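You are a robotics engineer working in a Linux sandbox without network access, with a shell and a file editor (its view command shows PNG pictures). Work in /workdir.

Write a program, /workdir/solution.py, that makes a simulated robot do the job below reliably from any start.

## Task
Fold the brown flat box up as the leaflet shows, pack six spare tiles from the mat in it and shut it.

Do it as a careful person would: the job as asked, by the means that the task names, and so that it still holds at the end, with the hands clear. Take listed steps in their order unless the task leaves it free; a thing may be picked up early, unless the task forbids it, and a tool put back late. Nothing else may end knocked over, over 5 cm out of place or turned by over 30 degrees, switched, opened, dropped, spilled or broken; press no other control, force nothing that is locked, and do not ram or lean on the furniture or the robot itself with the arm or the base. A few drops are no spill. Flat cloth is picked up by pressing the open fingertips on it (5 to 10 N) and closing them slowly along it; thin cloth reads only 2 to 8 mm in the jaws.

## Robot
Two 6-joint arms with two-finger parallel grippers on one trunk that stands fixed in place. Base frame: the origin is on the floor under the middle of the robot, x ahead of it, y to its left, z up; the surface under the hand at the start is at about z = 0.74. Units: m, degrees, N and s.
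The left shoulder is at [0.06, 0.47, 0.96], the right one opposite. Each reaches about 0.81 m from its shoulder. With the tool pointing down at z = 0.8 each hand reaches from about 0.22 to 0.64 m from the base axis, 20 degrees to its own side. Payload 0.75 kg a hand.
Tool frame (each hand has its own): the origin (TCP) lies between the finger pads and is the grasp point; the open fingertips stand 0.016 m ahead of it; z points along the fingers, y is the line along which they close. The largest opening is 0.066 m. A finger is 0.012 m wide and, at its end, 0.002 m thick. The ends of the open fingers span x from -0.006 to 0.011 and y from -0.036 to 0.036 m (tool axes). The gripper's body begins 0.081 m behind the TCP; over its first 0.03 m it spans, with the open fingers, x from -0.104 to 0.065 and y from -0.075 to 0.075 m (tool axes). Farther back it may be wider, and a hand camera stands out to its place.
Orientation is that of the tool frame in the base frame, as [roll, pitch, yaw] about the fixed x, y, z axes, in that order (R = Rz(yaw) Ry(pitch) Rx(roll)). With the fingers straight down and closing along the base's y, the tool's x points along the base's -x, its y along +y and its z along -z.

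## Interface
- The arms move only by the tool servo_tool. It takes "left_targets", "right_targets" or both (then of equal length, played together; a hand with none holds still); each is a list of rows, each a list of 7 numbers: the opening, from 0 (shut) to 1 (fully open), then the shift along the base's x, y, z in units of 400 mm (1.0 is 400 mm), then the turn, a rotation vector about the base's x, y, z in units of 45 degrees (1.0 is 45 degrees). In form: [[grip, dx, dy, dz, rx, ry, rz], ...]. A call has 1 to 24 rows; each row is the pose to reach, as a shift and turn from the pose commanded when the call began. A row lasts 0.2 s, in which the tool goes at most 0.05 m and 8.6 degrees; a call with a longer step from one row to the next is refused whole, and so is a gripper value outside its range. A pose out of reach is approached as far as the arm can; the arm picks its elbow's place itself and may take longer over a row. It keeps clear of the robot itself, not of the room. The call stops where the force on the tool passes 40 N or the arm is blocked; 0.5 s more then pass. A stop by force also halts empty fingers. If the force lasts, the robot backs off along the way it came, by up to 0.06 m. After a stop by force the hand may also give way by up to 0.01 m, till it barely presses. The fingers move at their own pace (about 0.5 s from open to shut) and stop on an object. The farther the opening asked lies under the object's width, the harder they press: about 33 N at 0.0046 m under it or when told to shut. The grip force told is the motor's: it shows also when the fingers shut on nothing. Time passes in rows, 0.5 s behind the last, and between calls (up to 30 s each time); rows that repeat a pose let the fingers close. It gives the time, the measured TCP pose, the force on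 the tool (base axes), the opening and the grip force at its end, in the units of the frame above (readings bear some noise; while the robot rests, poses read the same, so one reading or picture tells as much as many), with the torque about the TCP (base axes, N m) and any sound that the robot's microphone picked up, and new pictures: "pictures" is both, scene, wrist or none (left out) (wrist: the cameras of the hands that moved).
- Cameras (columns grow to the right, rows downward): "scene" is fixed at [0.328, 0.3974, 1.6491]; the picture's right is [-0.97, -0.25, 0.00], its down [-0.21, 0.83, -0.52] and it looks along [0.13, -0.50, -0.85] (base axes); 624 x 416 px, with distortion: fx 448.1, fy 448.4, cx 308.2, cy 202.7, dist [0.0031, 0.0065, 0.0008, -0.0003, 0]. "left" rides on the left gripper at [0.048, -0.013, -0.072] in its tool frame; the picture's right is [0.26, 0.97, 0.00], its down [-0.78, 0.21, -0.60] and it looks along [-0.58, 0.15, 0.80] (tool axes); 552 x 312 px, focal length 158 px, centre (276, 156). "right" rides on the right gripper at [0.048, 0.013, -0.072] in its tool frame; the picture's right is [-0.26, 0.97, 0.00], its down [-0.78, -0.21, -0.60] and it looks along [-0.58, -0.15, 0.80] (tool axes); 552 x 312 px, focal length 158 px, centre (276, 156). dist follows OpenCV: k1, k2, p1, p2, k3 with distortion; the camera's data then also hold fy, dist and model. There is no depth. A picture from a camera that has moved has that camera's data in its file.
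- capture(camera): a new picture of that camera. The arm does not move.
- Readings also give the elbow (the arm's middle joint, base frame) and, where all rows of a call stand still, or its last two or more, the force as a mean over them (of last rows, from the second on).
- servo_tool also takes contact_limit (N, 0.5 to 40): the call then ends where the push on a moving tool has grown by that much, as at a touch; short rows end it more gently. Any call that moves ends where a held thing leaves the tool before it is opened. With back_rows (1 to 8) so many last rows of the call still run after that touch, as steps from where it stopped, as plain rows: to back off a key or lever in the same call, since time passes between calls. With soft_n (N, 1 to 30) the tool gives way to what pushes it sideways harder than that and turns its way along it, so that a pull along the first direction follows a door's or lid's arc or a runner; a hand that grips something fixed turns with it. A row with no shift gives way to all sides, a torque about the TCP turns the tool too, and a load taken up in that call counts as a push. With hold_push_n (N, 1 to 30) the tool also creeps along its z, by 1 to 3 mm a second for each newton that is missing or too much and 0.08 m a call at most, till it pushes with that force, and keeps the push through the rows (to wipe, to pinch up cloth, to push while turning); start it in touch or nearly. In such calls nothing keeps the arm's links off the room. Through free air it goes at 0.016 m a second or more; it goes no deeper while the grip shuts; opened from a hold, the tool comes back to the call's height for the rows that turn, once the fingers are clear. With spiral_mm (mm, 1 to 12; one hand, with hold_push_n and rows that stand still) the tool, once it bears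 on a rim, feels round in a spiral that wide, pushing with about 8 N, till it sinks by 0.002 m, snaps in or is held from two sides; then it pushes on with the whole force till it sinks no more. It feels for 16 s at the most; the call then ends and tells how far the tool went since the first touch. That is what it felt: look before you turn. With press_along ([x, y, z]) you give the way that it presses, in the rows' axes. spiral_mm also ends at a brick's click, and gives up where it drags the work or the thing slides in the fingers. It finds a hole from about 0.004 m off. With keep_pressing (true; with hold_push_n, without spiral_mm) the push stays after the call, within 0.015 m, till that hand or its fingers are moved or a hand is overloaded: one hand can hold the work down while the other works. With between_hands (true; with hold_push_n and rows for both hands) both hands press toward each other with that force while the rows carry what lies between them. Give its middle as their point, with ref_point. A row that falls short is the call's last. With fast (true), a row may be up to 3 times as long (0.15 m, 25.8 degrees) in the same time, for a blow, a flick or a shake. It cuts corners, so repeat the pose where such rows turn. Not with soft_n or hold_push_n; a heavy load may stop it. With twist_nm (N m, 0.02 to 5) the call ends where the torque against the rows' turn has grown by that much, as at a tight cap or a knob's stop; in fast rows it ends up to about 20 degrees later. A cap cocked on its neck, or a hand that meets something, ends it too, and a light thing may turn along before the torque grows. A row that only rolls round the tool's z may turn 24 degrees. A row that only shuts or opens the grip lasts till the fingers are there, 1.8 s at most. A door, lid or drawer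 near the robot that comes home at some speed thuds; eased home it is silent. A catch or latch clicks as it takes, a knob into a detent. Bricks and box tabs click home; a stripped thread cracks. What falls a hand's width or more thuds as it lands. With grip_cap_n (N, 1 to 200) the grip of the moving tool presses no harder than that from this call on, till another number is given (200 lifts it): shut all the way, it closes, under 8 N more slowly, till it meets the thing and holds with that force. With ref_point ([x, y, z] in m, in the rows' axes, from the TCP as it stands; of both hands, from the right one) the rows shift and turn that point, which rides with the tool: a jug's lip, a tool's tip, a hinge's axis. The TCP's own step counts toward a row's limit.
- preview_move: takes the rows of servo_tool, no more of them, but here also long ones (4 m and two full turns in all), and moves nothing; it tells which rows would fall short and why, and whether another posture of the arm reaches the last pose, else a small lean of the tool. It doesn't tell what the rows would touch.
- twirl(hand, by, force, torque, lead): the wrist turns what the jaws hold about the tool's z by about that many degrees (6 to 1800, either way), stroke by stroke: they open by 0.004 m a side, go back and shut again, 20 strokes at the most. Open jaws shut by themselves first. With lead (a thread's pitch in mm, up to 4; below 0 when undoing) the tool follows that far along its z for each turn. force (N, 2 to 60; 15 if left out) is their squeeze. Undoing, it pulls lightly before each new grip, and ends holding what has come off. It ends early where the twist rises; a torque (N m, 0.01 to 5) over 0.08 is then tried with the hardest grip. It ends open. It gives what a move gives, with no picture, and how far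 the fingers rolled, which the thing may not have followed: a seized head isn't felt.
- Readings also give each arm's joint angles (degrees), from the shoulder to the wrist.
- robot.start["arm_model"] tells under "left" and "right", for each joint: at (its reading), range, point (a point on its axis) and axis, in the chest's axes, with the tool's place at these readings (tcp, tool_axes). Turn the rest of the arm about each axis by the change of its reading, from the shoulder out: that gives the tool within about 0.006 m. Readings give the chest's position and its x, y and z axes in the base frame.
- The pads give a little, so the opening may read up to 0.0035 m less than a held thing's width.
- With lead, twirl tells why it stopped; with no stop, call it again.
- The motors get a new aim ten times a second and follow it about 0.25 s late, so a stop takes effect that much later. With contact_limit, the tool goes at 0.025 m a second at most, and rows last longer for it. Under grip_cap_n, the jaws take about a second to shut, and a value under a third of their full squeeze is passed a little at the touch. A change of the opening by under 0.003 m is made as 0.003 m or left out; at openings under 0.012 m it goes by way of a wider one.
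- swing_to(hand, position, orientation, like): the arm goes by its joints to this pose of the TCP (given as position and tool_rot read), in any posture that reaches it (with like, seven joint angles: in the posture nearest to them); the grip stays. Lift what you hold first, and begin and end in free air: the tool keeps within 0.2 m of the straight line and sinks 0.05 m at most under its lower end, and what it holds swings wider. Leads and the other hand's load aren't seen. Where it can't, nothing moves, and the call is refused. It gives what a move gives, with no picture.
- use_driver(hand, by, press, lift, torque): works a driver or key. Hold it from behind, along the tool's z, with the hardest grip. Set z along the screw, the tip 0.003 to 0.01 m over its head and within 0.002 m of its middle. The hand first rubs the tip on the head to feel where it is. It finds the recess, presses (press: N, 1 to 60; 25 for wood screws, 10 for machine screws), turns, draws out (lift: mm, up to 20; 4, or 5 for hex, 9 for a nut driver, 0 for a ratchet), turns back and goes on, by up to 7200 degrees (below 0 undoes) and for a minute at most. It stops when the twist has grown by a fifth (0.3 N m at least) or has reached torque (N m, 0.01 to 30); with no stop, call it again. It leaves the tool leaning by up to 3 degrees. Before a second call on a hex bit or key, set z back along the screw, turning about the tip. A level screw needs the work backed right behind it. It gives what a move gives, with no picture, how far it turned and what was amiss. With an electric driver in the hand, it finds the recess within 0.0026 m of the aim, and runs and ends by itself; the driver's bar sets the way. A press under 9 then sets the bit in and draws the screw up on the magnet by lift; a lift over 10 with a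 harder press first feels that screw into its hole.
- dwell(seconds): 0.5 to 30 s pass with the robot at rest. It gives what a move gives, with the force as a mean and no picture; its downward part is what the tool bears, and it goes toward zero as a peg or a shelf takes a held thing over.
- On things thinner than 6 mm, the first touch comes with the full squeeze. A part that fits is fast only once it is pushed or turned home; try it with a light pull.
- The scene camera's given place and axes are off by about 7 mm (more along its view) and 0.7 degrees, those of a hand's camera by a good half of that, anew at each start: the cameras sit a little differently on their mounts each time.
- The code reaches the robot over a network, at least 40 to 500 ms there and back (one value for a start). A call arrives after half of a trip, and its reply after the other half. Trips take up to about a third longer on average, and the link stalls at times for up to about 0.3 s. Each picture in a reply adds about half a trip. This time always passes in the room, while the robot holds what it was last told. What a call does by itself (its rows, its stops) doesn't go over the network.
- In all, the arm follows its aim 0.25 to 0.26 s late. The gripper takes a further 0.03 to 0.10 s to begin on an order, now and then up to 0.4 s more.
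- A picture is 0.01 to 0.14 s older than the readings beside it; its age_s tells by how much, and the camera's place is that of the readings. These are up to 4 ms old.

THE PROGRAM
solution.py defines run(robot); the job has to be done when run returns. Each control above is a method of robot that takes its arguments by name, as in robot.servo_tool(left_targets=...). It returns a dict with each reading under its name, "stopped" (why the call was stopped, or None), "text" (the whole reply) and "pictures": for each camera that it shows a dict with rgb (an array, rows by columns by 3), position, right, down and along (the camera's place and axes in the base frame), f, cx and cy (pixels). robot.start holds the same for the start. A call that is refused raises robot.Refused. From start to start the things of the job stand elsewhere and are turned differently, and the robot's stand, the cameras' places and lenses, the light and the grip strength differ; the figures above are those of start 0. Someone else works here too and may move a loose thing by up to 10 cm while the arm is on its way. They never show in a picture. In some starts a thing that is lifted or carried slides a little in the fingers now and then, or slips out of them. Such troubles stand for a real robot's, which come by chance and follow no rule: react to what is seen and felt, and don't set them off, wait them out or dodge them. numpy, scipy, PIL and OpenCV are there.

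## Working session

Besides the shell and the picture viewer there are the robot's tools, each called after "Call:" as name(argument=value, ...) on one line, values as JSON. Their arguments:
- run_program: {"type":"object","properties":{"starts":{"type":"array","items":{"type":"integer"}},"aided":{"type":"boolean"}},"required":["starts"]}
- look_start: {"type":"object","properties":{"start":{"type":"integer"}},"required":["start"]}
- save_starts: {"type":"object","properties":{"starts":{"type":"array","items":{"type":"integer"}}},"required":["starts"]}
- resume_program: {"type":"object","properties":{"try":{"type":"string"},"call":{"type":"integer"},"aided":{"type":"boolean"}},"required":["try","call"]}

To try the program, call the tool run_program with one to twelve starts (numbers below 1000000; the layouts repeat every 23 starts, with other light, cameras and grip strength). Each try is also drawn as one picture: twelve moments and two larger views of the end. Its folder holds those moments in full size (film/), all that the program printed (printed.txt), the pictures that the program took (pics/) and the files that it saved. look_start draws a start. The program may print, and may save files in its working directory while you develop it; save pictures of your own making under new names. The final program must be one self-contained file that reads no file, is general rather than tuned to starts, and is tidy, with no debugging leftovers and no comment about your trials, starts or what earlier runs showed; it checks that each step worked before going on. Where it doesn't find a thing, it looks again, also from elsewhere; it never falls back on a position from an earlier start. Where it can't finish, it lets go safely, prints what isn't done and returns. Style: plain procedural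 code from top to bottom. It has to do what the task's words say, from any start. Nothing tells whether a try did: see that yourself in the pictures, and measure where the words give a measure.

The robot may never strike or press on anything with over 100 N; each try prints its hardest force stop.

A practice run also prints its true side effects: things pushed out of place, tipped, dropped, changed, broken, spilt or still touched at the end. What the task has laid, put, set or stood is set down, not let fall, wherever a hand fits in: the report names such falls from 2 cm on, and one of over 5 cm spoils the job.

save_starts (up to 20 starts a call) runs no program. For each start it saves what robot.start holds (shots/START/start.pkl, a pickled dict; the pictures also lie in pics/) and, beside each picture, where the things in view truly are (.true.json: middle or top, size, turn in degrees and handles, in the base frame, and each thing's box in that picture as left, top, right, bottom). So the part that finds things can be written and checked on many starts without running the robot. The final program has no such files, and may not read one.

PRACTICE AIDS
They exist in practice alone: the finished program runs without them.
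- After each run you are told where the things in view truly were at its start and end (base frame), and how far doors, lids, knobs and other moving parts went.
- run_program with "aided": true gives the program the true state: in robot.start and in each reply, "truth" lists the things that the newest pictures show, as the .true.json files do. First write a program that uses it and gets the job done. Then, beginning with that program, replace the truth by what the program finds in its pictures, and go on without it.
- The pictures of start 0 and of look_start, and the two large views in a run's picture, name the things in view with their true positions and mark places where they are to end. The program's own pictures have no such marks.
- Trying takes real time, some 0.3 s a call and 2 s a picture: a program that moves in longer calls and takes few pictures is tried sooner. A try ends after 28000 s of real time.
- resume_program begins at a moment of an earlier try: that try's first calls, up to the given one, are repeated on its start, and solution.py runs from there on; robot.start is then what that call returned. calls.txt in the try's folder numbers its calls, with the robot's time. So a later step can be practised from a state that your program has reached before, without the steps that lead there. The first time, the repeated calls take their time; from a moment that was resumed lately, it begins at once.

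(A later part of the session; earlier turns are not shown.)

```bash
cd /workdir; cat src/b_rig.py
```

```text
# ---------------------------------------------------------------- arms
import re
from types import SimpleNamespace

HANDS = ('left', 'right')
JOINTS = [0, 1, 3, 4, 5, 6]
FULL_GAP = 66.0
TABLE = 740.0
TIP = np.array([2.8, 0, 16.0])
DOWN = np.diag([-1.0, 1, -1])
# How far the tool trails its command: per joint by friction, by the hand's weight and by chance, then a fixed offset.
TRAIL = {'left': [0.18, 1.35, 0.55, 0.17, 0.22, 0.17, 0, -0.2, -0.1, -0.7, 0, 0] + [0] * 6 + [0, 0, -5, -0.4, 0.9, 0],
         'right': [0.2, 1.05, 0.5, 0.2, 0.25, 0.3, 0, -0.3, -0.1, -0.65, 0, 0] + [0] * 6 + [0, 0, -11, 1.3, 0.9, 0]}
TRAIL_SPREAD = np.array([0.04, 0.15, 0.08, 0.05, 0.05, 0.06, 0, 0.2, 0.2, 0.2, 0.4, 0] + [0.08, 0.2, 0.25, 0.2, 0.2, 0.2] + [1.5, 1.5, 4, 0.3, 0.3, 0.3])
CHANCE, OFFSET = np.arange(12, 18), np.arange(18, 24)
OFFSET_AFTER_STOP = {'left': [-1.5, 2.5, -14, -1.3, 0.2, 0], 'right': [-3, -2.5, -7, -0.8, 0.1, 0]}
PLATFORM = (180.0, 840.0)
HULL = np.array([(x * w, y * h, z) for x in (-1, 1) for y in (-1, 1) for w, h, z in ((5, 36, 16), (22, 56, -25), (22, 62, -70), (35, 75, -100), (40, 40, -190))]
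                + [(-104, y, z) for y in (-25, 25) for z in (-85, -125)])
STIFFNESS = np.array([200, 220, 250, 40, 80, 12.0])


class Unfinished(Exception):
    pass


def rotvec(R):
    return np.degrees(Rotation.from_matrix(R).as_rotvec())


def unit(v):
    v = np.asarray(v, float)
    return v / np.linalg.norm(v)


def difference(A, B):
    """Shift and turn that take pose B to pose A."""
    return np.r_[A[:3, 3] - B[:3, 3], rotvec(A[:3, :3] @ B[:3, :3].T)]


def moved(T, step):
    step = np.r_[step, 0, 0, 0]
    return frame(T[:3, 3] + step[:3], turn(step[3:6]) @ T[:3, :3])


def forward(arm, q):
    """The tool's pose, the Jacobian (per radian) and the joints' places."""
    R, t, points, axes = np.eye(3), np.zeros(3), [], []
    for point, axis, spin in zip(arm.points, arm.axes, turn(arm.axes * (q - arm.at)[:, None])):
        points.append(R @ point + t)
        axes.append(R @ axis)
        t, R = t + R @ (point - spin @ point), R @ spin
    T = frame(t, R) @ arm.tool
    points, axes = np.array(points), np.array(axes)
    return T, np.vstack([np.cross(axes, T[:3, 3] - points).T, axes.T]), points


def inverse(arm, T, q, rounds=25):
    """Joint angles near q for this pose, and by how many mm they miss it."""
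    weight = np.array([1, 1, 1, 200, 200, 200.0])
    for _ in range(rounds):
        now, J, _ = forward(arm, q)
        miss = difference(T, now) * [1, 1, 1, *np.radians(weight[3:])]
        if np.abs(miss).max() < 0.01:
            break
        J = J * weight[:, None]
        step = np.linalg.solve(J.T @ J + 10 * np.eye(6), J.T @ miss)
        q = np.clip(q + np.degrees(step * min(1, 0.5 / np.abs(step).max())), *arm.limits.T)
    return q, np.linalg.norm(miss)


def posture(arm, T):
    """Elbow-up joint angles for this pose, and by how many mm they miss it."""
    reach = T[:3, 3] - 190 * T[:3, 2] - arm.points[1]
    swing = np.degrees(np.arctan2(-np.sign(arm.points[1][1]) * reach[1], reach[0]))
    best = None
    for roll in (0, 120, -120):
        q, miss = inverse(arm, T, np.array([swing, 35, 90, 0, 55, roll]), 40)
        miss += max(0, abs(q[3]) - 120)
        if best is None or miss < best[1]:
            best = q, miss
        if miss < 0.1:
            break
    return best


def read_pose(reply, hand):
    return frame(np.array(reply[hand + '_position']) / MM, Rotation.from_euler('xyz', reply[hand + '_tool_rot'], degrees=True).as_matrix())


def take_reply(rig, reply):
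    rig.reply = reply
    rig.clicks += str(reply.get('heard')).count('click')
    for hand, arm in rig.arms.items():
        arm.read = read_pose(reply, hand)
        q = inverse(arm, arm.read, np.array(reply[hand + '_joint angles'])[JOINTS], 3)[0]
        change = q - getattr(arm, 'q', q)
        arm.q, arm.change, arm.gap = q, change, reply[hand + '_finger_gap'] / MM
        arm.force = np.array(reply[hand + '_force'])
        kept = np.exp(-np.linalg.norm(change * [1, 1, 1, 1, 1, 0.5]) / 25)
        drift(rig.state, rig.cov, SLOT[hand, 'play'], kept, PLAY)
        drift(arm.trail, arm.trail_cov, CHANCE, kept, TRAIL_SPREAD[CHANCE])


def true_joints(rig, hand, state=None):
    state = rig.state if state is None else state
    return rig.arms[hand].q + state[SLOT[hand, 'joints']] + state[SLOT[hand, 'play']]


def true_pose(rig, hand, state=None):
    return forward(rig.arms[hand], true_joints(rig, hand, state))[0]


# ---------------------------------------------------------------- what is known about the box and the robot's errors
FOLDS = NAMES[1:]
UNKNOWN = 30.0
PLAY = np.array([0.12, 0.15, 0.15, 0.3, 0.35, 0.3])
SLOT = {'box': np.arange(6), 'folds': 6 + np.arange(len(FOLDS))}
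for _key in [(_h, _k) for _h in HANDS for _k in ('joints', 'play', 'mount')] + [('scene', 'mount')]:
    SLOT[_key] = max(_v.max() for _v in SLOT.values()) + 1 + np.arange(6)
SLOT.update({_n: 6 + _i for _i, _n in enumerate(FOLDS)})


def drift(state, cov, slot, kept, spread):
    state[slot] *= kept
    cov[slot] *= kept
    cov[:, slot] *= kept
    cov[slot, slot] += (1 - kept ** 2) * np.square(spread)


def believe(rig, name, value, spread):
    drift(rig.state, rig.cov, SLOT[name], 0.0, spread)
    rig.state[SLOT[name]] = value


def unsure(rig, name):
    """Whether a panel's angle, or that of one that carries it, is too loosely known to look for its lines."""
    return name != 'base' and (rig.cov[SLOT[name], SLOT[name]] >= UNKNOWN ** 2 - 1 or unsure(rig, PANELS[name][0]))


def doubt(rig, name, spread):
    rig.cov[SLOT[name], SLOT[name]] += np.square(spread)


def box_pose(rig, state=None):
    b = (rig.state if state is None else state)[SLOT['box']]
    return frame(b[:3], turn([b[3], b[4], 0]) @ turn([0, 0, b[5]]))


def fold_angles(rig):
    return dict(zip(FOLDS, rig.state[SLOT['folds']]))


def set_up(robot):
    start = robot.start
    size = SLOT['scene', 'mount'][-1] + 1
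    rig = SimpleNamespace(robot=robot, arms={}, state=np.zeros(size), cov=np.zeros((size, size)), mounts={}, carrying=False, clicks=0, packed=[], shapes=[{}])
    chest = frame(np.array(start['chest position']) / MM, Rotation.from_matrix(np.array(start['chest axes']).T).as_matrix())
    for hand in HANDS:
        model = start['arm_model'][hand]
        axes = np.array(model['axis'])[JOINTS] @ chest[:3, :3].T
        rig.arms[hand] = SimpleNamespace(
            at=np.array(model['at'])[JOINTS], limits=np.array(model['range'])[JOINTS],
            points=apply(chest, np.array(model['point'])[JOINTS] / MM), axes=axes / np.linalg.norm(axes, axis=1)[:, None],
            tool=chest @ frame(np.array(model['tcp']) / MM, Rotation.from_matrix(np.array(model['tool_axes']).T).as_matrix()),
            command=read_pose(start, hand), grip=min(FULL_GAP, start[hand + '_finger_gap'] / MM), lag=np.zeros(6), view=None,
            trail=np.array(TRAIL[hand], float), trail_cov=np.diag(TRAIL_SPREAD ** 2))
        believe(rig, (hand, 'joints'), 0, [0.6, 0.6, 0.6, 2, 2, 2.5])
        believe(rig, (hand, 'play'), 0, PLAY)
        believe(rig, (hand, 'mount'), 0, [3.5, 3.5, 3.5, 0.3, 0.3, 0.3])
        rig.mounts[hand] = np.linalg.inv(read_pose(start, hand)) @ camera_frame(start['pictures'][hand])
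    rig.mounts['scene'] = camera_frame(start['pictures']['scene'])
    believe(rig, ('scene', 'mount'), 0, [7, 7, 12, 0.6, 0.6, 0.6])
    believe(rig, 'folds', 0, 0.01)
    believe(rig, 'box', [*WORK[:2], TABLE, 0, 0, 0], 0.01)
    take_reply(rig, start)
    for arm in rig.arms.values():
        arm.aim = arm.q
    return rig


def camera_pose(rig, camera, state=None):
    state = rig.state if state is None else state
    mount = moved(rig.mounts[camera], state[SLOT[camera, 'mount']])
    return mount if camera == 'scene' else true_pose(rig, camera, state) @ mount


def update(rig, H, x, spread):
    """Take in that H @ state has turned out to be off by x, with this remaining covariance."""
    before = H @ rig.cov @ H.T + 1e-9 * np.eye(len(H))
    gain = np.linalg.solve(before, H @ rig.cov).T
    rig.state += gain @ x
    rig.cov -= gain @ (before - spread) @ gain.T
    rig.cov = (rig.cov + rig.cov.T) / 2


def finger_outline(gap):
    """Points on the outline of the fingers' ends as a hand camera sees them, and the outline's way there."""
    back = np.linspace(2, 26, 9)[:, None]
    edges = [([7.54, gap / 2 + 2.66, 16.2] + back * [0.21, 0.4, -1], [0.21, 0.4, -1]),
             ([-1.91, gap / 2, 16.2] + back * [-0.35, 0.09, -1], [0.35, -0.09, 1]),
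             (np.linspace([0, gap / 2, 16.2], [5.5, gap / 2, 16.2], 4), [1, 0, 0])]
    points = np.vstack([p for p, _ in edges])
    ways = np.vstack([np.tile(w, (len(p), 1)) for p, w in edges])
    return np.vstack([points, points * [1, -1, 1]]), np.vstack([ways, ways * [-1, 1, -1]])


def sample(image, pixels):
    grid = pixels.astype(np.float32).reshape(len(pixels), -1, 2)
    return cv2.remap(image, grid, None, cv2.INTER_LINEAR).reshape(pixels.shape[:-1] + image.shape[2:])


def see_fingers(rig, hand, picture):
    """Finds how the hand camera sits, from the outline of the open fingers."""
    slot = SLOT[hand, 'mount']
    points, ways = finger_outline(rig.arms[hand].gap)
    pixels = lambda x, p=points: project(picture, apply(np.linalg.inv(moved(rig.mounts[hand], rig.state[slot] + x)), p))
    along = pixels(0, points + ways) - pixels(0)
    inward = along[:, ::-1] * [-1, 1] / np.linalg.norm(along, axis=1)[:, None]
    grey = cv2.GaussianBlur(picture['rgb'].astype(np.float32).mean(2), (0, 0), 0.7)
    soft = cv2.GaussianBlur(np.log(grey + 10), (0, 0), 1.3)
    shifts = np.stack(np.meshgrid(np.arange(-25, 26), np.arange(-25, 26)), -1).reshape(-1, 1, 2)
    guesses = [pixels(np.r_[rig.mounts[hand][:3, 2] * d, 0, 0, 0]) + shifts for d in range(-12, 13, 3)]
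    values = [np.minimum(sample(soft, g - 2 * inward) - sample(soft, g + 2 * inward), 0.7).mean(1) for g in guesses]
    level, shift = np.unravel_index(np.argmax(values), np.shape(values))
    if values[level][shift] < 0.3:
        return False
    guess, x = guesses[level][shift], np.zeros(6)
    prior = np.linalg.inv(rig.cov[np.ix_(slot, slot)])
    offsets = np.arange(-5, 5.1, 0.25)
    for first in (True, False, False):
        slope = -np.gradient(sample(grey, guess[:, None] + inward[:, None] * offsets[:, None]), axis=1)
        peak = np.maximum(slope - 0.5 * slope.max(1, keepdims=True), 0)
        edge = guess + inward * ((peak * offsets).sum(1) / (peak.sum(1) + 1e-9))[:, None]
        clear = slope.max(1) > 3
        for k in range(6):
            miss = ((edge - pixels(x)) * inward).sum(1)
            J = np.array([((pixels(x + 0.01 * e) - pixels(x)) * inward).sum(1) / 0.01 for e in np.eye(6)]).T
            weight = clear / 0.4 ** 2 / (1 if first and k == 0 else 1 + (miss / 0.5) ** 2)
            spread = np.linalg.inv(prior + (J.T * weight) @ J)
            x = x + spread @ ((J.T * weight) @ miss - prior @ x)
        guess = pixels(x)
    if (clear & (np.abs(miss) < 0.6)).mean() < 0.7:
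        return False
    update(rig, np.eye(len(rig.state))[slot], x, spread)
    return True


def see_box(rig, camera, picture, least):
    """Fits the box's pose and fold angles to a picture. Returns how much of the picture that explains, or None if it does not suit."""
    seen_from = lambda state: np.linalg.inv(box_pose(rig, state)) @ camera_pose(rig, camera, state)
    eye = seen_from(rig.state)
    panels = [name for name in NAMES if not unsure(rig, name)]
    loose = [name for name in panels[1:] if rig.cov[SLOT[name], SLOT[name]] > 0.05]
    H = np.zeros((6 + len(loose), len(rig.state)))
    own = [SLOT[camera, part] for part in (('mount',) if camera == 'scene' else ('joints', 'play', 'mount'))]
    for k in np.concatenate([SLOT['box']] + own):
        H[:6, k] = difference(seen_from(rig.state + 0.01 * np.eye(len(rig.state))[k]), eye) / 0.01
    for row, name in enumerate(loose):
        H[6 + row, SLOT[name]] = 1
    angles = fold_angles(rig)

    def model(x):
        return np.linalg.inv(moved(eye, x[:6])), {**angles, **{name: angles[name] + d for name, d in zip(loose, x[6:])}}

    if 'prepared' not in picture:
        picture['prepared'] = prepare(picture)
    fit = fit_lines(picture, picture['prepared'], model, panels, H @ rig.cov @ H.T + 1e-6 * np.eye(len(H)))
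    rig.fit = fit and (fit['used'], fit['quality'])  #dev
    if fit is None or fit['used'] < 12 or fit['quality'] < least:
        return None
    update(rig, H, fit['x'], fit['spread'])
    return fit['used'] * (fit['quality'] - least + 0.2)


def best_of(rig, guesses, pictures, least=0.5):
    """Tries each guess, a dict of what to believe, on the pictures and keeps the one that explains most.
    Returns all that suit, as (merit, state, covariance)."""
    before, trials = (rig.state, rig.cov), []
    for guess in guesses:
        rig.state, rig.cov = before[0].copy(), before[1].copy()
        for name, belief in guess.items():
            believe(rig, name, *belief)
        merit = sum(see_box(rig, camera, picture, least) or 0 for camera, picture in pictures.items())
        if merit:
            trials.append((merit, rig.state, rig.cov))
        DEBUG.append((merit, rig.state, rig.fit))  #dev
    _, rig.state, rig.cov = max(trials, key=lambda trial: trial[0], default=(0, *before))
    return trials


def from_above(rig, camera, picture, image, xs, ys, height):
    """The image laid on a level grid: rows go along x, columns along y."""
    X, Y = np.meshgrid(xs, ys, indexing='ij')
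    local = apply(np.linalg.inv(camera_pose(rig, camera)), np.dstack([X, Y, np.full(X.shape, TABLE + height)]))
    pixels = np.where(local[..., 2:] > 20, np.clip(project(picture, local), -9, 9999), -9)
    return cv2.remap(image, pixels.astype(np.float32), None, cv2.INTER_LINEAR)


def detail(values, valid, fine, coarse):
    blur = lambda sigma: cv2.GaussianBlur(values * valid, (0, 0), sigma) / (cv2.GaussianBlur(valid, (0, 0), sigma) + 1e-6)
    return (blur(fine) - blur(coarse)) * valid


def likely_spots(rig, camera, picture, middle, reach, yaws, step=2.5, count=3):
    """Where the box may be, as (x, y, yaw): its shape and lines are matched to the picture laid on the table."""
    half = int(340 / step)
    xs, ys = (c + step * np.arange(-int(reach / step) - half, int(reach / step) + half + 1) for c in middle)
    top = from_above(rig, camera, picture, prepare(picture), xs, ys, THICK)
    valid = (top[..., 3] > 0.99).astype(np.float32)
    warm = np.clip(detail(top[..., 0] - top[..., 2], valid, 1, 7) / 0.05, -1, 1)
    dark = np.clip(-detail(top[..., :3].mean(2), valid, 0.8, 2.5) / 0.025, -1, 1)
    eye, scores = camera_pose(rig, camera)[:3, 3] - [*middle, TABLE + THICK], []
    for yaw in yaws:
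        shape, lines = np.zeros((2, 2 * half + 1, 2 * half + 1), np.float32)
        for name, T in panel_frames(fold_angles(rig)).items():
            corners = apply(frame(axes=turn([0, 0, yaw])) @ T, np.pad(PANELS[name][3], ((0, 0), (0, 1))))
            shadow = eye[:2] + (corners - eye)[:, :2] * eye[2] / (eye[2] - corners[:, 2:])
            outline = np.rint(shadow[:, ::-1] / step + half).astype(np.int32)
            cv2.fillPoly(shape, [outline], 1)
            cv2.polylines(lines, [outline], True, 1)
        everywhere = np.ones_like(shape)
        scores.append(cv2.matchTemplate(warm, detail(shape, everywhere, 1, 7), cv2.TM_CCORR)
                      + 3 * cv2.matchTemplate(dark, detail(lines, everywhere, 1.2, 3.5), cv2.TM_CCORR))
    scores, spots = np.array(scores), []
    for _ in range(count):
        k, i, j = np.unravel_index(scores.argmax(), scores.shape)
        spots.append((xs[i + half], ys[j + half], yaws[k]))
        scores[np.abs((yaws - yaws[k] + 180) % 360 - 180) < 8, max(0, i - 6):i + 7, max(0, j - 6):j + 7] = -np.inf
    return spots


def look(rig, camera):
    return rig.robot.capture(camera=camera)['pictures'][camera]


# ---------------------------------------------------------------- motion
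def start_afresh(rig, hand):
    """A stop makes the measured pose the commanded one, which changes the fixed offset. Returns the change."""
    arm = rig.arms[hand]
    change = OFFSET_AFTER_STOP[hand] - arm.trail[OFFSET]
    drift(arm.trail, arm.trail_cov, OFFSET, 0.0, [3, 3, 6, 1, 1, 1])
    arm.trail[OFFSET], arm.command = OFFSET_AFTER_STOP[hand], arm.read
    return np.r_[change[:3], arm.read[:3, :3] @ change[3:]]


def send(rig, rows, **options):
    """Plays rows of (commanded pose, opening in mm) for one or both hands. A card that leaves the jaws is no reason to end."""
    while any(rows.values()):
        targets, done = {}, 22
        for hand, steps in rows.items():
            arm = rig.arms[hand]
            targets[hand + '_targets'] = [[float(np.clip(gap / FULL_GAP, 0, 1)), *(difference(T, arm.command) / [400, 400, 400, 45, 45, 45]).tolist()]
                                          for T, gap in steps[:done]]
            arm.command, arm.grip = steps[:done][-1]
        reply = rig.robot.servo_tool(**targets, **options)
        take_reply(rig, reply)
        if reply['stopped'] and 'left the tool' in reply['stopped'] and not rig.carrying:
            count = len(next(iter(rows.values())))
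            done = min(count, int(re.search(r'row (\d+)', reply['stopped']).group(1))) - 1
            for hand, arm in rig.arms.items():
                steps = rows.get(hand, [(arm.command, arm.grip)] * count)[done:]
                change = start_afresh(rig, hand)
                steps = [(moved(T, change), gap) for T, gap in steps]
                way = difference(steps[0][0], arm.read)
                rows[hand] = [(moved(arm.read, way * part), steps[0][1]) for part in np.linspace(0, 1, 7)[1:-1]] + steps
        elif reply['stopped'] or 'out of reach' in reply['text']:
            for hand in (HANDS if reply['stopped'] else rows):
                start_afresh(rig, hand)
                rig.arms[hand].aim = rig.arms[hand].q
            raise Unfinished('a move was cut short: %s' % (reply['stopped'] or 'out of reach'))
        else:
            rows = {hand: steps[done:] for hand, steps in rows.items()}


def trail_terms(arm, q):
    T, J, points = forward(arm, q)
    weight = (np.cross(apply(T, (0, 0, -110)) - points, (0, 0, -0.01)) * J[3:].T).sum(1)
    J[:3] = np.radians(J[:3])
    offset = np.eye(6)
    offset[3:, 3:] = T[:3, :3]
    return T, np.hstack([J * arm.lag, J * weight, J, offset])


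def bent(T, J, force, at):
    """How far the command has to lie beyond the tool for it to push with this force at this point of it."""
    torque = np.degrees(J[:3]).T @ force + J[3:].T @ np.cross(T[:3, :3] @ at, force)
    return J @ np.degrees(torque * MM / STIFFNESS)


def learn_trail(arm):
    """After a move through free air: learns from how far the tool came to rest off its command."""
    T, H = trail_terms(arm, arm.q)
    J = H[:, CHANCE]
    noise = 0.05 + np.where(arm.change * arm.lag > 0.1, 0, 0.25 * arm.trail[:6])
    gain = np.linalg.solve(H @ arm.trail_cov @ H.T + (J * noise ** 2) @ J.T + 0.01 * np.eye(6), H @ arm.trail_cov).T
    arm.trail = arm.trail + gain @ (difference(arm.command, T) - H @ arm.trail)
    arm.trail_cov = arm.trail_cov - gain @ H @ arm.trail_cov + np.diag(np.isin(np.arange(24), CHANCE) * 0.04 ** 2)
    arm.aim = arm.q


def play(rig, paths, rest=0, push={}, **options):
    """Plays rows of (motor angles to reach, opening), commanding ahead by each joint's friction and sag."""
    rows = {}
    for hand, path in paths.items():
        arm = rig.arms[hand]
        rows[hand] = []
        for q, gap in path:
            arm.lag = np.clip(arm.lag + (q - arm.aim) / 0.08, -1, 1)
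            arm.aim = q
            T, H = trail_terms(arm, q)
            ahead = H @ arm.trail
            if hand in push:
                force, at = push[hand]
                give = bent(T, H[:, CHANCE], unit(force), at)
                parts = unit(force) @ H[:3, CHANCE] * arm.trail[:6]
                ahead += give * (np.linalg.norm(force) + (np.abs(parts).sum() - parts @ arm.lag) / (give[:3] @ unit(force)))
            rows[hand].append((moved(T, ahead), gap))
    count = len(rows[hand])
    fine = {hand: [] for hand in rows}
    for k in range(count):
        last = {hand: fine[hand][-1] if k else (rig.arms[hand].command, rig.arms[hand].grip) for hand in rows}
        steps = {hand: difference(rows[hand][k][0], last[hand][0]) for hand in rows}
        parts = int(max(np.ceil(max(np.linalg.norm(d[:3]) / (7 if push else 45), np.linalg.norm(d[3:]) / 8, 1)) for d in steps.values()))
        for hand in rows:
            fine[hand] += [(moved(last[hand][0], steps[hand] * (j + 1) / parts), rows[hand][k][1]) for j in range(parts)]
    send(rig, {hand: steps + steps[-1:] * rest for hand, steps in fine.items()}, **options)


def joint_error(rig, hand):
    return true_joints(rig, hand) - rig.arms[hand].q


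def aimed_pose(rig, hand):
    return forward(rig.arms[hand], rig.arms[hand].aim + joint_error(rig, hand))[0]


def glide(rig, keys, pace=(15, 5), **options):
    """Moves the hands on straight lines through keys: for each hand a list of (true pose, opening or None)."""
    now = {hand: (aimed_pose(rig, hand), rig.arms[hand].grip, rig.arms[hand].aim + joint_error(rig, hand)) for hand in keys}
    paths = {hand: [] for hand in keys}
    for k in range(len(next(iter(keys.values())))):
        steps = {hand: difference(keys[hand][k][0], now[hand][0]) for hand in keys}
        count = int(max(np.ceil(max(np.linalg.norm(d[:3]) / pace[0], np.linalg.norm(d[3:]) / pace[1], 1)) for d in steps.values()))
        for hand in keys:
            (T, gap, q), (goal, new_gap) = now[hand], keys[hand][k]
            new_gap = gap if new_gap is None else new_gap
            for j in range(1, count + 1):
                q, miss = inverse(rig.arms[hand], moved(T, steps[hand] * j / count), q)
                if miss > 8:
                    raise Unfinished('the %s hand cannot reach the work' % hand)
                paths[hand].append((q - joint_error(rig, hand), gap + (new_gap - gap) * j / count))
            now[hand] = goal, new_gap, q
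    play(rig, paths, **options)


def go(rig, hand, T, gap=None, **options):
    glide(rig, {hand: [(T, gap)]}, **options)


def settle(rig, hand, T, within=1.2, rounds=2):
    """In free air: corrects the command till the tool is truly at this pose."""
    arm = rig.arms[hand]
    for _ in range(rounds):
        learn_trail(arm)
        miss = difference(T, true_pose(rig, hand))
        if np.linalg.norm(miss[:3]) < within and np.linalg.norm(miss[3:]) < 0.6 * within:
            break
        go(rig, hand, T)


def strain(arm, poses, q=None):
    """How ill a path suits the arm: 0 is easy, 1 is barely possible."""
    q, miss = posture(arm, poses[0]) if q is None else inverse(arm, poses[0], q)
    worst = miss
    for A, B in zip(poses[:1] + poses, poses):
        step = difference(B, A)
        count = int(max(np.linalg.norm(step[:3]) / 40, np.linalg.norm(step[3:]) / 10)) + 1
        for k in range(1, count + 1):
            if worst > 3:
                return worst
            T = moved(A, step * k / count)
            new, miss = inverse(arm, T, q)
            hull = apply(T, HULL)
            miss = max(miss, 1 + np.minimum(PLATFORM[0] - hull[:, 0], PLATFORM[1] - hull[:, 2]).max() / 15)
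            room = np.minimum(new - arm.limits[:, 0], arm.limits[:, 1] - new)
            whirl = np.abs(new - q)[3:].max() / max(np.linalg.norm(step[3:]) / count, np.linalg.norm(step[:3]) / count / 4, 1)
            worst, q = max(worst, miss, (6 / (room + 0.1)).max(), whirl / 5), new
    return worst


# ---------------------------------------------------------------- ways through free air
FINGER = np.array([2, 12, 24, 38, 54, 72.0])
BODY = np.array([(0, y, -100, 28) for y in (-52, -25, 0, 25, 52)] + [(-45, 0, -105, 28), (-78, 0, -105, 28), (48, 0, -85, 22), (0, 0, -145, 42), (0, 0, -190, 42)])
DETOURS = ((0, 0), (0, 45), (45, 0), (45, 55), (0, 110), (80, 120), (40, 190))
LEAFLET_X = 640.0
ROOM = 22.0


def arm_balls(arm, q, gap):
    """Balls that cover the hand and the forearm: rows of x, y, z and radius."""
    T, _, points = forward(arm, q)
    fingers = [np.c_[2.8 - 0.07 * FINGER, side * (gap / 2 + 0.5 + 0.23 * np.minimum(FINGER, 45)), 16 - FINGER, 4.5 + 0.28 * FINGER] for side in (-1, 1)]
    hand = np.vstack(fingers + [BODY])
    forearm = np.linspace(apply(T, [0, 0, -190]), points[2], 5)[1:]
    return np.vstack([np.c_[apply(T, hand[:, :3]), hand[:, 3]], np.c_[forearm, [45] * 4]])


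def crowding(rig, hand, path, gap):
    """How much a path of joint angles comes too near the box, the table and what stands on it, the platform or the other arm."""
    if not len(path):
        return 0.0
    balls = np.array([arm_balls(rig.arms[hand], q, gap) for q in path])
    p, other = balls[..., :3], HANDS[hand == 'left']
    apart = [p[..., 2] - TABLE - 22, np.maximum(p[..., 0] - PLATFORM[0] + 20, p[..., 2] - PLATFORM[1] + 10), np.maximum(LEAFLET_X + ROOM - p[..., 0], p[..., 2] - 1100)]
    for ball in arm_balls(rig.arms[other], true_joints(rig, other), rig.arms[other].gap):
        apart.append(np.linalg.norm(p - ball[:3], axis=-1) - ball[3])
    for name, T in panel_frames(fold_angles(rig)).items():
        local, corners = apply(np.linalg.inv(box_pose(rig) @ T), p), np.array(PANELS[name][3], float)
        ways = np.roll(corners, -1, 0) - corners
        outward = ways[:, ::-1] * (1, -1) / np.linalg.norm(ways, axis=1)[:, None]
        beside = (local[..., :2] @ outward.T - (corners * outward).sum(1)).max(-1)
        apart.append(np.hypot(np.maximum(beside, 0), local[..., 2]))
    return float((np.maximum(0, ROOM - (np.min(apart, 0) - balls[..., 3]).min(1)) ** 2).sum())


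def by_joints(a, b):
    return np.linspace(a, b, int(np.ceil(np.abs((b - a) / [4, 4, 4, 6, 6, 7]).max())) + 1)[1:]


def detours(rig, hand, q, gap):
    """Straight ways out from a posture, back along the tool and up: each as (cost, joint angles on the way)."""
    arm = rig.arms[hand]
    T, ways = forward(arm, q)[0], []
    for back, rise in DETOURS:
        path, miss, corners = [q], 0, np.cumsum([[0, 0, 0], -back * T[:3, 2], [0, 0, rise]], 0)
        for a, b in zip(corners, corners[1:]):
            for shift in np.linspace(a, b, int(np.ceil(np.linalg.norm(b - a) / 18)) + 1)[1:]:
                new, off = inverse(arm, moved(T, shift), path[-1])
                miss = max(miss, off, np.abs(new - path[-1]).max() / 5)
                path.append(new)
        if miss < 4:
            ways.append((len(path) + 0.2 * crowding(rig, hand, path[1:], gap), path))
    return ways


def travel(rig, hand, T, gap=None):
    """Goes to a pose by the shortest way that keeps clear of things."""
    arm, error = rig.arms[hand], joint_error(rig, hand)
    gap = arm.grip if gap is None else gap
    if np.abs(difference(T, aimed_pose(rig, hand))).max() < 6:
        return go(rig, hand, T, gap) if gap != arm.grip else None
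    goal, miss = posture(arm, T)
    if miss > 8:
        raise Unfinished('the %s hand cannot reach the work' % hand)
    ins = detours(rig, hand, goal, gap)
    plans = [(a + b + len(by_joints(out[-1], into[-1])), out, into) for a, out in detours(rig, hand, arm.aim + error, arm.gap) for b, into in ins]
    best = (np.inf,)
    for cost, out, into in sorted(plans, key=lambda plan: plan[0]):
        if cost < best[0]:
            middle = by_joints(out[-1], into[-1])
            cost += 0.2 * crowding(rig, hand, middle[:-1], gap)
            best = min(best, (cost, [(q, arm.grip) for q in out[1:]] + [(q, gap) for q in (*middle, *into[-2::-1], goal)]), key=lambda plan: plan[0])
    play(rig, {hand: [(q - error, opening) for q, opening in best[1]]})
    settle(rig, hand, T)
```

```bash
cd /workdir; sed -n 1,330p src/c_job.py
```

```text
# ---------------------------------------------------------------- poses and looks
CAMERA_SIDE = (1, -1)
HOOK = ('rim', 'inner')
WORK = (412, -210, 207)
FRONT_WORK = (388, -205, 210)
ROLL_WORK = (384, -202, 203)


def tool_pose(point, z, y, at=TIP):
    z = unit(z)
    y = unit(np.asarray(y, float) - z * (z @ y))
    R = np.c_[np.cross(y, z), y, z]
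    return frame(np.asarray(point, float) - R @ at, R)


def hinge_frame(rig, name):
    """Origin on the middle of the hinge, x along the flap as it lies flat, z up from the panel that carries it."""
    parent, at, axis, _ = PANELS[name]
    out = np.array([-axis[1], axis[0], 0.0])
    return box_pose(rig) @ panel_frames(fold_angles(rig))[parent] @ frame([*at, 0], np.c_[out, np.cross([0, 0, 1], out), [0, 0, 1]])


def across(x, z, axis, flip, gap=0, y=0, skew=0):
    """A hand that closes across a hinge, in the hinge's frame: inner fingertip at x, y, z; at axis 90 upright, over 90 leaning inward."""
    a = np.radians(axis)
    closing = flip * np.array([-np.sin(a), 0, np.cos(a)])
    return tool_pose([x, y, z], turn(closing * flip * skew) @ [-np.cos(a), 0, -np.sin(a)], closing, TIP + [0, flip * gap / 2, 0])


def fingertip(rig, hand, side=0):
    return apply(true_pose(rig, hand), TIP + [0, side * rig.arms[hand].gap / 2, 0])


def angle_of(rig, name):
    return rig.state[SLOT[name]]


def set_after(angle):
    """Where a crease comes to rest after it has been bent this far."""
    return 0.585 * max(0, angle - 11.6)


def inspect(rig, hand, shift=3, twist=1.5, guesses=({},), least=0.5, **folds):
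    """Looks at the box, which may have moved by about this much, with a hand's camera."""
    for name, spread in folds.items():
        doubt(rig, name, spread)
    for scale in (1, 3):
        doubt(rig, 'box', [scale * shift, scale * shift, 0, 0, 0, scale * twist])
        trials = best_of(rig, guesses, {hand: look(rig, hand)}, least)
        if trials:
            return trials
    raise Unfinished('the box was lost from sight')


def shared(hinges, angle):
    return {name: angle / len(hinges) for name in hinges}


def bend_of(rig, hinges):
    return sum(angle_of(rig, name) for name in hinges)


def vantage(rig, hand, hinges, angles, tried):
    """A pose near the hand's present one from which its camera tells best at which of these angles a flap stands."""
    arm, now = rig.arms[hand], aimed_pose(rig, hand)
    picture, clear = arm.view
    shapes = [[panel_frames({**fold_angles(rig), **shared(hinges, angle + more)}) for more in (0, 6)] for angle in angles]
    places = [(frames, *piece_places(frames), piece_places(further)[0]) for frames, further in shapes]

    def worth(T):
        view, values = np.linalg.inv(T @ rig.mounts[hand]) @ box_pose(rig), []
        eye, pixels = np.linalg.inv(view)[:3, 3], lambda points: np.clip(project(picture, apply(view, points)), -99, 999)
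        for frames, middle, way, up, further in places:
            at = pixels(middle)
            seen = sample(clear, at) * ~hidden(middle, eye, frames)
            along, shift = pixels(middle + way) - at, pixels(further) - at
            apart = np.abs(along[:, 0] * shift[:, 1] - along[:, 1] * shift[:, 0]) / (np.linalg.norm(along, axis=1) + 1e-9)
            slant = ((eye - middle) * up).sum(1) / np.linalg.norm(eye - middle, axis=1)
            values.append((seen * np.minimum(apart, 2.5) * np.where(slant < -0.15, 1.5, np.where(slant < 0.15, 0.6, 1))).sum() + 0.1 * min(seen.sum(), 90))
        return min(values) + np.mean(values)

    steps, low = range(-105, 106, 35), TABLE + 68 - apply(now, TIP)[2]
    for T in sorted((moved(now, [x, y, low + z]) for x in steps for y in steps for z in (0, 40)), key=worth, reverse=True):
        q, miss = inverse(arm, T, arm.aim)
        if miss < 1 and all(np.linalg.norm(T[:3, 3] - U[:3, 3]) > 60 for U in tried) and crowding(rig, hand, [q], FULL_GAP) < 30 and strain(arm, [T], q) < 0.6:
            return T
    return now


def measure(rig, hand, hinges, angles, shapes=({},), **folds):
    """Finds near which of these angles a flap stands, looking from other places till one angle stands out."""
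    guesses = [{**shape, **{name: (part, 5) for name, part in shared(hinges, angle).items()}} for angle in angles for shape in shapes]
    grid, votes, tried = np.arange(-3.0, max(angles) + 20), 0, []
    for _ in range(3):
        tried.append(vantage(rig, hand, hinges, angles, tried))
        travel(rig, hand, tried[-1], FULL_GAP)
        trials = inspect(rig, hand, 4, 2.5, guesses, **folds)
        merits = np.array([merit - ((grid - sum(state[SLOT[name]] for name in hinges)) / 4) ** 2 for merit, state, _ in trials])
        votes = votes + np.maximum(merits.max(0), max(merit for merit, *_ in trials) - 8)
        best = votes.argmax()
        _, rig.state, rig.cov = trials[merits[:, best].argmax()]
        if votes[best] - votes[np.abs(grid - grid[best]) > 12].max() > 4:
            break
    if abs(bend_of(rig, hinges) - grid[best]) > 6:
        for name, part in shared(hinges, grid[best]).items():
            believe(rig, name, part, 4)
    note(rig, hand, 'measured %s %.0f (%d looks)' % (hinges[0], bend_of(rig, hinges), len(tried)))  #dev
    return bend_of(rig, hinges)


def park(rig, hand):
    travel(rig, hand, frame([370, 260, 1000] if hand == 'left' else [300, -400, 950], DOWN), FULL_GAP)


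def find_box(rig, reach, twist):
    """Searches this far around where the box was, and this far turned: with the scene camera, then from above with a hand's."""
    middle, yaws = rig.state[SLOT['box'][:2]].copy(), rig.state[SLOT['box'][5]] + np.arange(-twist, twist, 3.0)
    scene = look(rig, 'scene')
    spots = likely_spots(rig, 'scene', scene, middle, reach, yaws) + [rig.state[SLOT['box']][[0, 1, 5]]]
    for x, y in (spots[0][:2], (420, -100), (420, -280), (340, -180)):
        travel(rig, 'right', frame([np.clip(x, 320, 450), np.clip(y, -330, -90), 960], DOWN), FULL_GAP)
        above = look(rig, 'right')
        guesses = [{'box': ([x, y, TABLE, 0, 0, yaw], [14, 14, 0.3, 0.03, 0.03, 2.5]), **shape}
                   for x, y, yaw in spots + likely_spots(rig, 'right', above, middle, reach, yaws) for shape in rig.shapes]
        if best_of(rig, guesses, {'right': above, 'scene': scene}):
            return inspect(rig, 'right')
    raise Unfinished('the box is not in sight')


def place(rig, hand, T, gap=None):
    go(rig, hand, T, gap)
    settle(rig, hand, T)


def insist(rig, goals, extra, within=2.5, rounds=6):
    """Against a light load: commands the hands beyond their goals, each (pose, opening), till the fingertips are there."""
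    for _ in range(rounds):
        glide(rig, {hand: [(moved(T, extra[hand]), gap)] for hand, (T, gap) in goals.items()}, pace=(5, 4))
        misses = {hand: apply(T, TIP) - fingertip(rig, hand) for hand, (T, _) in goals.items()}
        print('   miss', {k: v@box_pose(rig)[:3,:3] for k,v in misses.items()}, {k: v@box_pose(rig)[:3,:3] for k,v in extra.items()})  #dev
        if max(np.linalg.norm(miss) for miss in misses.values()) < within:
            return
        for hand, miss in misses.items():
            extra[hand] = np.clip(extra[hand] + miss, -22, 22)


def lead(rig, hand, keys, extra=(0, 0, 0)):
    """Takes the fingertips through keys against a light load. Returns how far the command lies beyond them."""
    extra = {hand: np.array(extra, float)}
    for key in keys:
        insist(rig, {hand: key}, extra, 3.2, 3)
        look2(rig, ['right']); note(rig, hand, 'lean')  #dev
    return extra[hand]


def easiest(rig, hand, options, path):
    return min(options, key=lambda option: max(0.3, strain(rig.arms[hand], path(option))))


# ---------------------------------------------------------------- sliding the box
def carry_along(rig, before, after):
    """The box has gone along with a hand."""
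    B = after @ np.linalg.inv(before) @ box_pose(rig)
    slot = SLOT['box']
    rig.state[slot[:2]] = B[:2, 3]
    rig.state[slot[5]] += rotvec(after[:3, :3] @ before[:3, :3].T)[2]


def flat_pose(spot):
    return frame([spot[0], spot[1], TABLE], turn([0, 0, spot[2]]))


def way_to(rig, goal):
    now = rig.state[SLOT['box']][[0, 1, 5]]
    way = np.array(goal, float) - now
    way[2] = (way[2] + 180) % 360 - 180
    return now, way


def clear_of_mat(rig, spot):
    """This spot for the box, shifted to the right as far as the front flap needs while it lies flat."""
    if bend_of(rig, HOOK) > 15 or unsure(rig, 'front'):
        return spot
    picture, xs, ys = look(rig, 'scene'), np.arange(240, 600, 4.0), np.arange(-100, 60, 4.0)
    top = from_above(rig, 'scene', picture, redness(picture), xs, ys, MAT_TOP)
    mat = np.argwhere(cv2.erode((top[..., 0] * top[..., 1] < -0.13).astype(np.uint8), np.ones((2, 2)))) * 4 + (xs[0], ys[0])
    shift = next((shift for shift in range(0, 48, 4) if (np.linalg.norm(mat - spot[:2] + (0, shift), axis=1) < 205).sum() < 3), 48)
    print('shift', shift)  #dev
    return spot[0], spot[1] - shift, *spot[2:]


def drag_box(rig, goal):
    """Presses two fingertips on the base and drags the blank, unturned, till its middle is at goal."""
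    for _ in range(4):
        now, way = way_to(rig, [*goal, 0])
        if np.linalg.norm(way[:2]) < 45:
            return
        grip = easiest(rig, 'right', [tool_pose([0, 0, THICK], [0, 0, -1], turn([0, 0, a]) @ [1, 0, 0]) for a in range(0, 360, 90)],
                       lambda G: [box_pose(rig) @ G, moved(box_pose(rig) @ G, [*way[:2], 0])])
        travel(rig, 'right', moved(box_pose(rig) @ grip, [0, 0, 70]), 66)
        inspect(rig, 'right')
        start, push = box_pose(rig) @ grip, {'right': ([0, 0, -10], TIP)}
        place(rig, 'right', moved(start, [0, 0, 6]))
        go(rig, 'right', start, push=push, rest=1)
        before, end = true_pose(rig, 'right'), moved(start, [*way_to(rig, [*goal, 0])[1][:2], 0])
        go(rig, 'right', end, pace=(10, 4), push=push)
        carry_along(rig, before, true_pose(rig, 'right'))
        go(rig, 'right', moved(end, [0, 0, 70]))
        inspect(rig, 'right', 3 + 0.05 * np.linalg.norm(way[:2]), 3)
        note(rig, 'right', 'dragged')  #dev
    raise Unfinished('the blank would not slide to its place')


def turning_spot(rig):
    """Where the blank can be turned to its working pose without its lid sweeping into things."""
    _, y, yaw = rig.state[SLOT['box']][[0, 1, 5]]
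    return clear_of_mat(rig, (340, np.clip(y, -270, -200)) if yaw % 360 > 240 else WORK[:2])


def move_box(rig, goal, side='sideR'):
    """Pinches a raised side and slides the box to goal: x, y and yaw."""
    goal = clear_of_mat(rig, goal)
    for slack in (1, 1, 1.5, 2.5):
        now, way = way_to(rig, goal)
        if np.linalg.norm(way[:2]) < 10 * slack and abs(way[2]) < 4 * slack:
            return
        via = [(*spot, yaw) for spot in [turning_spot(rig)] for yaw in (now[2], 235)] if now[2] % 360 > 240 else []
        spots = [now + way_to(rig, spot)[1] for spot in (*via, goal)]
        grip = easiest(rig, 'right', [tool_pose([*PANELS[side][1], 25 if rig.packed else 15], [0, 0, -1], [flip, 0, 0]) for flip in CAMERA_SIDE],
                       lambda G: [flat_pose(spot) @ G for spot in (now, *spots)])
        travel(rig, 'right', moved(box_pose(rig) @ grip, [0, 0, 55]), 62)
        inspect(rig, 'right')
        place(rig, 'right', box_pose(rig) @ grip)
        glide(rig, {'right': [(box_pose(rig) @ grip, gap) for gap in (45, 30, 15, 0)]}, rest=2, grip_cap_n=20)
        before, spots = true_pose(rig, 'right'), [way_to(rig, goal)[0]] + spots
        path = [a + (b - a) * part for a, b in zip(spots, spots[1:]) for part in np.linspace(0, 1, 2 + int(abs(b[2] - a[2]) / 15))[1:]]
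        glide(rig, {'right': [(flat_pose(spot) @ grip, 0) for spot in path]}, pace=(10, 4))
        carry_along(rig, before, true_pose(rig, 'right'))
        end = flat_pose(path[-1]) @ grip
        glide(rig, {'right': [(end, 20), (end, 40), (end, 62), (end, 62), (moved(end, [0, 0, 55]), 62)]})
        inspect(rig, 'right', 5, 4, **{side: 1 if bend_of(rig, HOOK) < 165 else 0})
        note(rig, 'right', 'moved')  #dev
    raise Unfinished('the box would not slide to its place')


# ---------------------------------------------------------------- holding the box
def hold_down(rig, hand, spot, lean):
    """Presses the shut fingertips on the flat card at spot, the hand leaning toward the lid by so many degrees."""
    along = turn([-lean, 0, 0]) @ [0, 0, -1]
    grip = easiest(rig, hand, [tool_pose([*spot, THICK], along, closing) for closing in ([1, 0, 0], [-1, 0, 0], [0, 1, 0], [0, -1, 0])],
                   lambda G: [box_pose(rig) @ G])
    travel(rig, hand, moved(box_pose(rig) @ grip, [0, 0, 65]), FULL_GAP)
    inspect(rig, hand)
    go(rig, hand, aimed_pose(rig, hand), 0, rest=2, grip_cap_n=20)
    place(rig, hand, moved(box_pose(rig) @ grip, [0, 0, 6]))
    go(rig, hand, box_pose(rig) @ grip, push={hand: ([0, 0, -10], TIP)}, rest=1)


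def let_go(rig, hand, gap=None, rise=70):
    if gap is not None:
        go(rig, hand, aimed_pose(rig, hand), gap, rest=3)
    go(rig, hand, moved(aimed_pose(rig, hand), [0, 0, rise]))


# ---------------------------------------------------------------- creases
STEEP = 134


def lever(rig, tool, keys, pace=(5, 3), **options):
    """With the right hand's inner fingertip pressing inside the hinge, goes through keys of (axis, expected gap, opening asked)."""
    arm, (flip, skew) = rig.arms['right'], tool.stance
    poses = [(tool.hinge @ across(-tool.inset, 1.5, axis, flip, gap, skew=skew * max(0, axis - 95) / 37), asked) for axis, gap, asked in keys]
    glide(rig, {'right': poses}, pace=pace, rest=1, push={'right': (tool.hinge[:3, :3] @ tool.push, TIP + [0, flip * arm.gap / 2, 0])}, **options)
    felt = arm.force @ tool.hinge[:3, :3]
    tool.push = tool.push + 0.6 * (felt - np.clip(felt, [-8, -8, tool.press - 3], [13, 8, tool.press + 3]))


def jaw_gap(inset, length, axis, angle):
    """The opening at which the jaws hold a flap at this angle."""
    a, b = np.radians(axis), np.radians(angle)
    return np.where(b < a, inset * np.sin(a) + length * np.sin(np.minimum(a - b, np.pi / 2)) + 2, inset * np.sin(b) / np.cos(b - a))


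def take_edge(rig, tool, axis, span):
    tool.push, tool.press, wide = np.array([0, 0, -10.0]), 18, min(FULL_GAP, span + 12)
    lever(rig, tool, [(axis, wide, wide)], grip_cap_n=9)
    lever(rig, tool, [(axis, span, span - 3), (axis, span, span - 9)])
    note(rig, 'right', 'shut')  #dev


def leave_edge(rig, tool, axis):
    tool.push = np.array([0, 0, -1.0])
    lever(rig, tool, [(axis, rig.arms['right'].gap, rig.arms['right'].grip), (axis - 4, FULL_GAP, FULL_GAP)], (6, 4))
    go(rig, 'right', tool.hinge @ across(-tool.inset, 7, 92, tool.stance[0], FULL_GAP))


def level_axis(span):
    """The lean at which one fingertip is on the card and the other just touches the table."""
    return 89.6 - np.degrees(THICK / span)


def break_crease(rig, tool, axis, clamp):
    """Keeps the edge clamped and tips it up, a little at a time, past the point where the crease gives. Returns the lean reached."""
    arm, tool.press = rig.arms['right'], 26
    tool.push += [0, 0, -6]
    lever(rig, tool, [(axis + 1, arm.gap, arm.gap - 3)])
    asked = arm.gap - clamp / 2.4 - 1.5
    for axis in axis + 1 + 4 * np.arange(1, 6):
        lever(rig, tool, [(axis - 4, arm.gap, asked), (axis, arm.gap, asked)], grip_cap_n=clamp)
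        note(rig, 'right', 'tipped')  #dev
    return axis


def fold_over(rig, tool, axis, least):
    """Leans the hand and shuts the jaws step by step on the edge, down to this opening. Returns the lean reached."""
    arm, tool.press = rig.arms['right'], 24
    for _ in range(12):
        axis, gap = min(STEEP, axis + 9), arm.gap
        asked = max(least, gap - 11) if axis == STEEP else min(gap - 6, max(least, gap - 11))
        lever(rig, tool, [(axis, max(0, gap - 3), asked)], grip_cap_n=9)
        note(rig, 'right', 'lean')  #dev
        if arm.gap < 2 or (axis == STEEP and gap - arm.gap < 2):
            break
    return axis


def lever_path(hinge, stance):
    return [hinge @ across(-20, 0, axis, stance[0], 40, skew=stance[1] * (axis - 95) / 37) for axis in (90, STEEP)]
```

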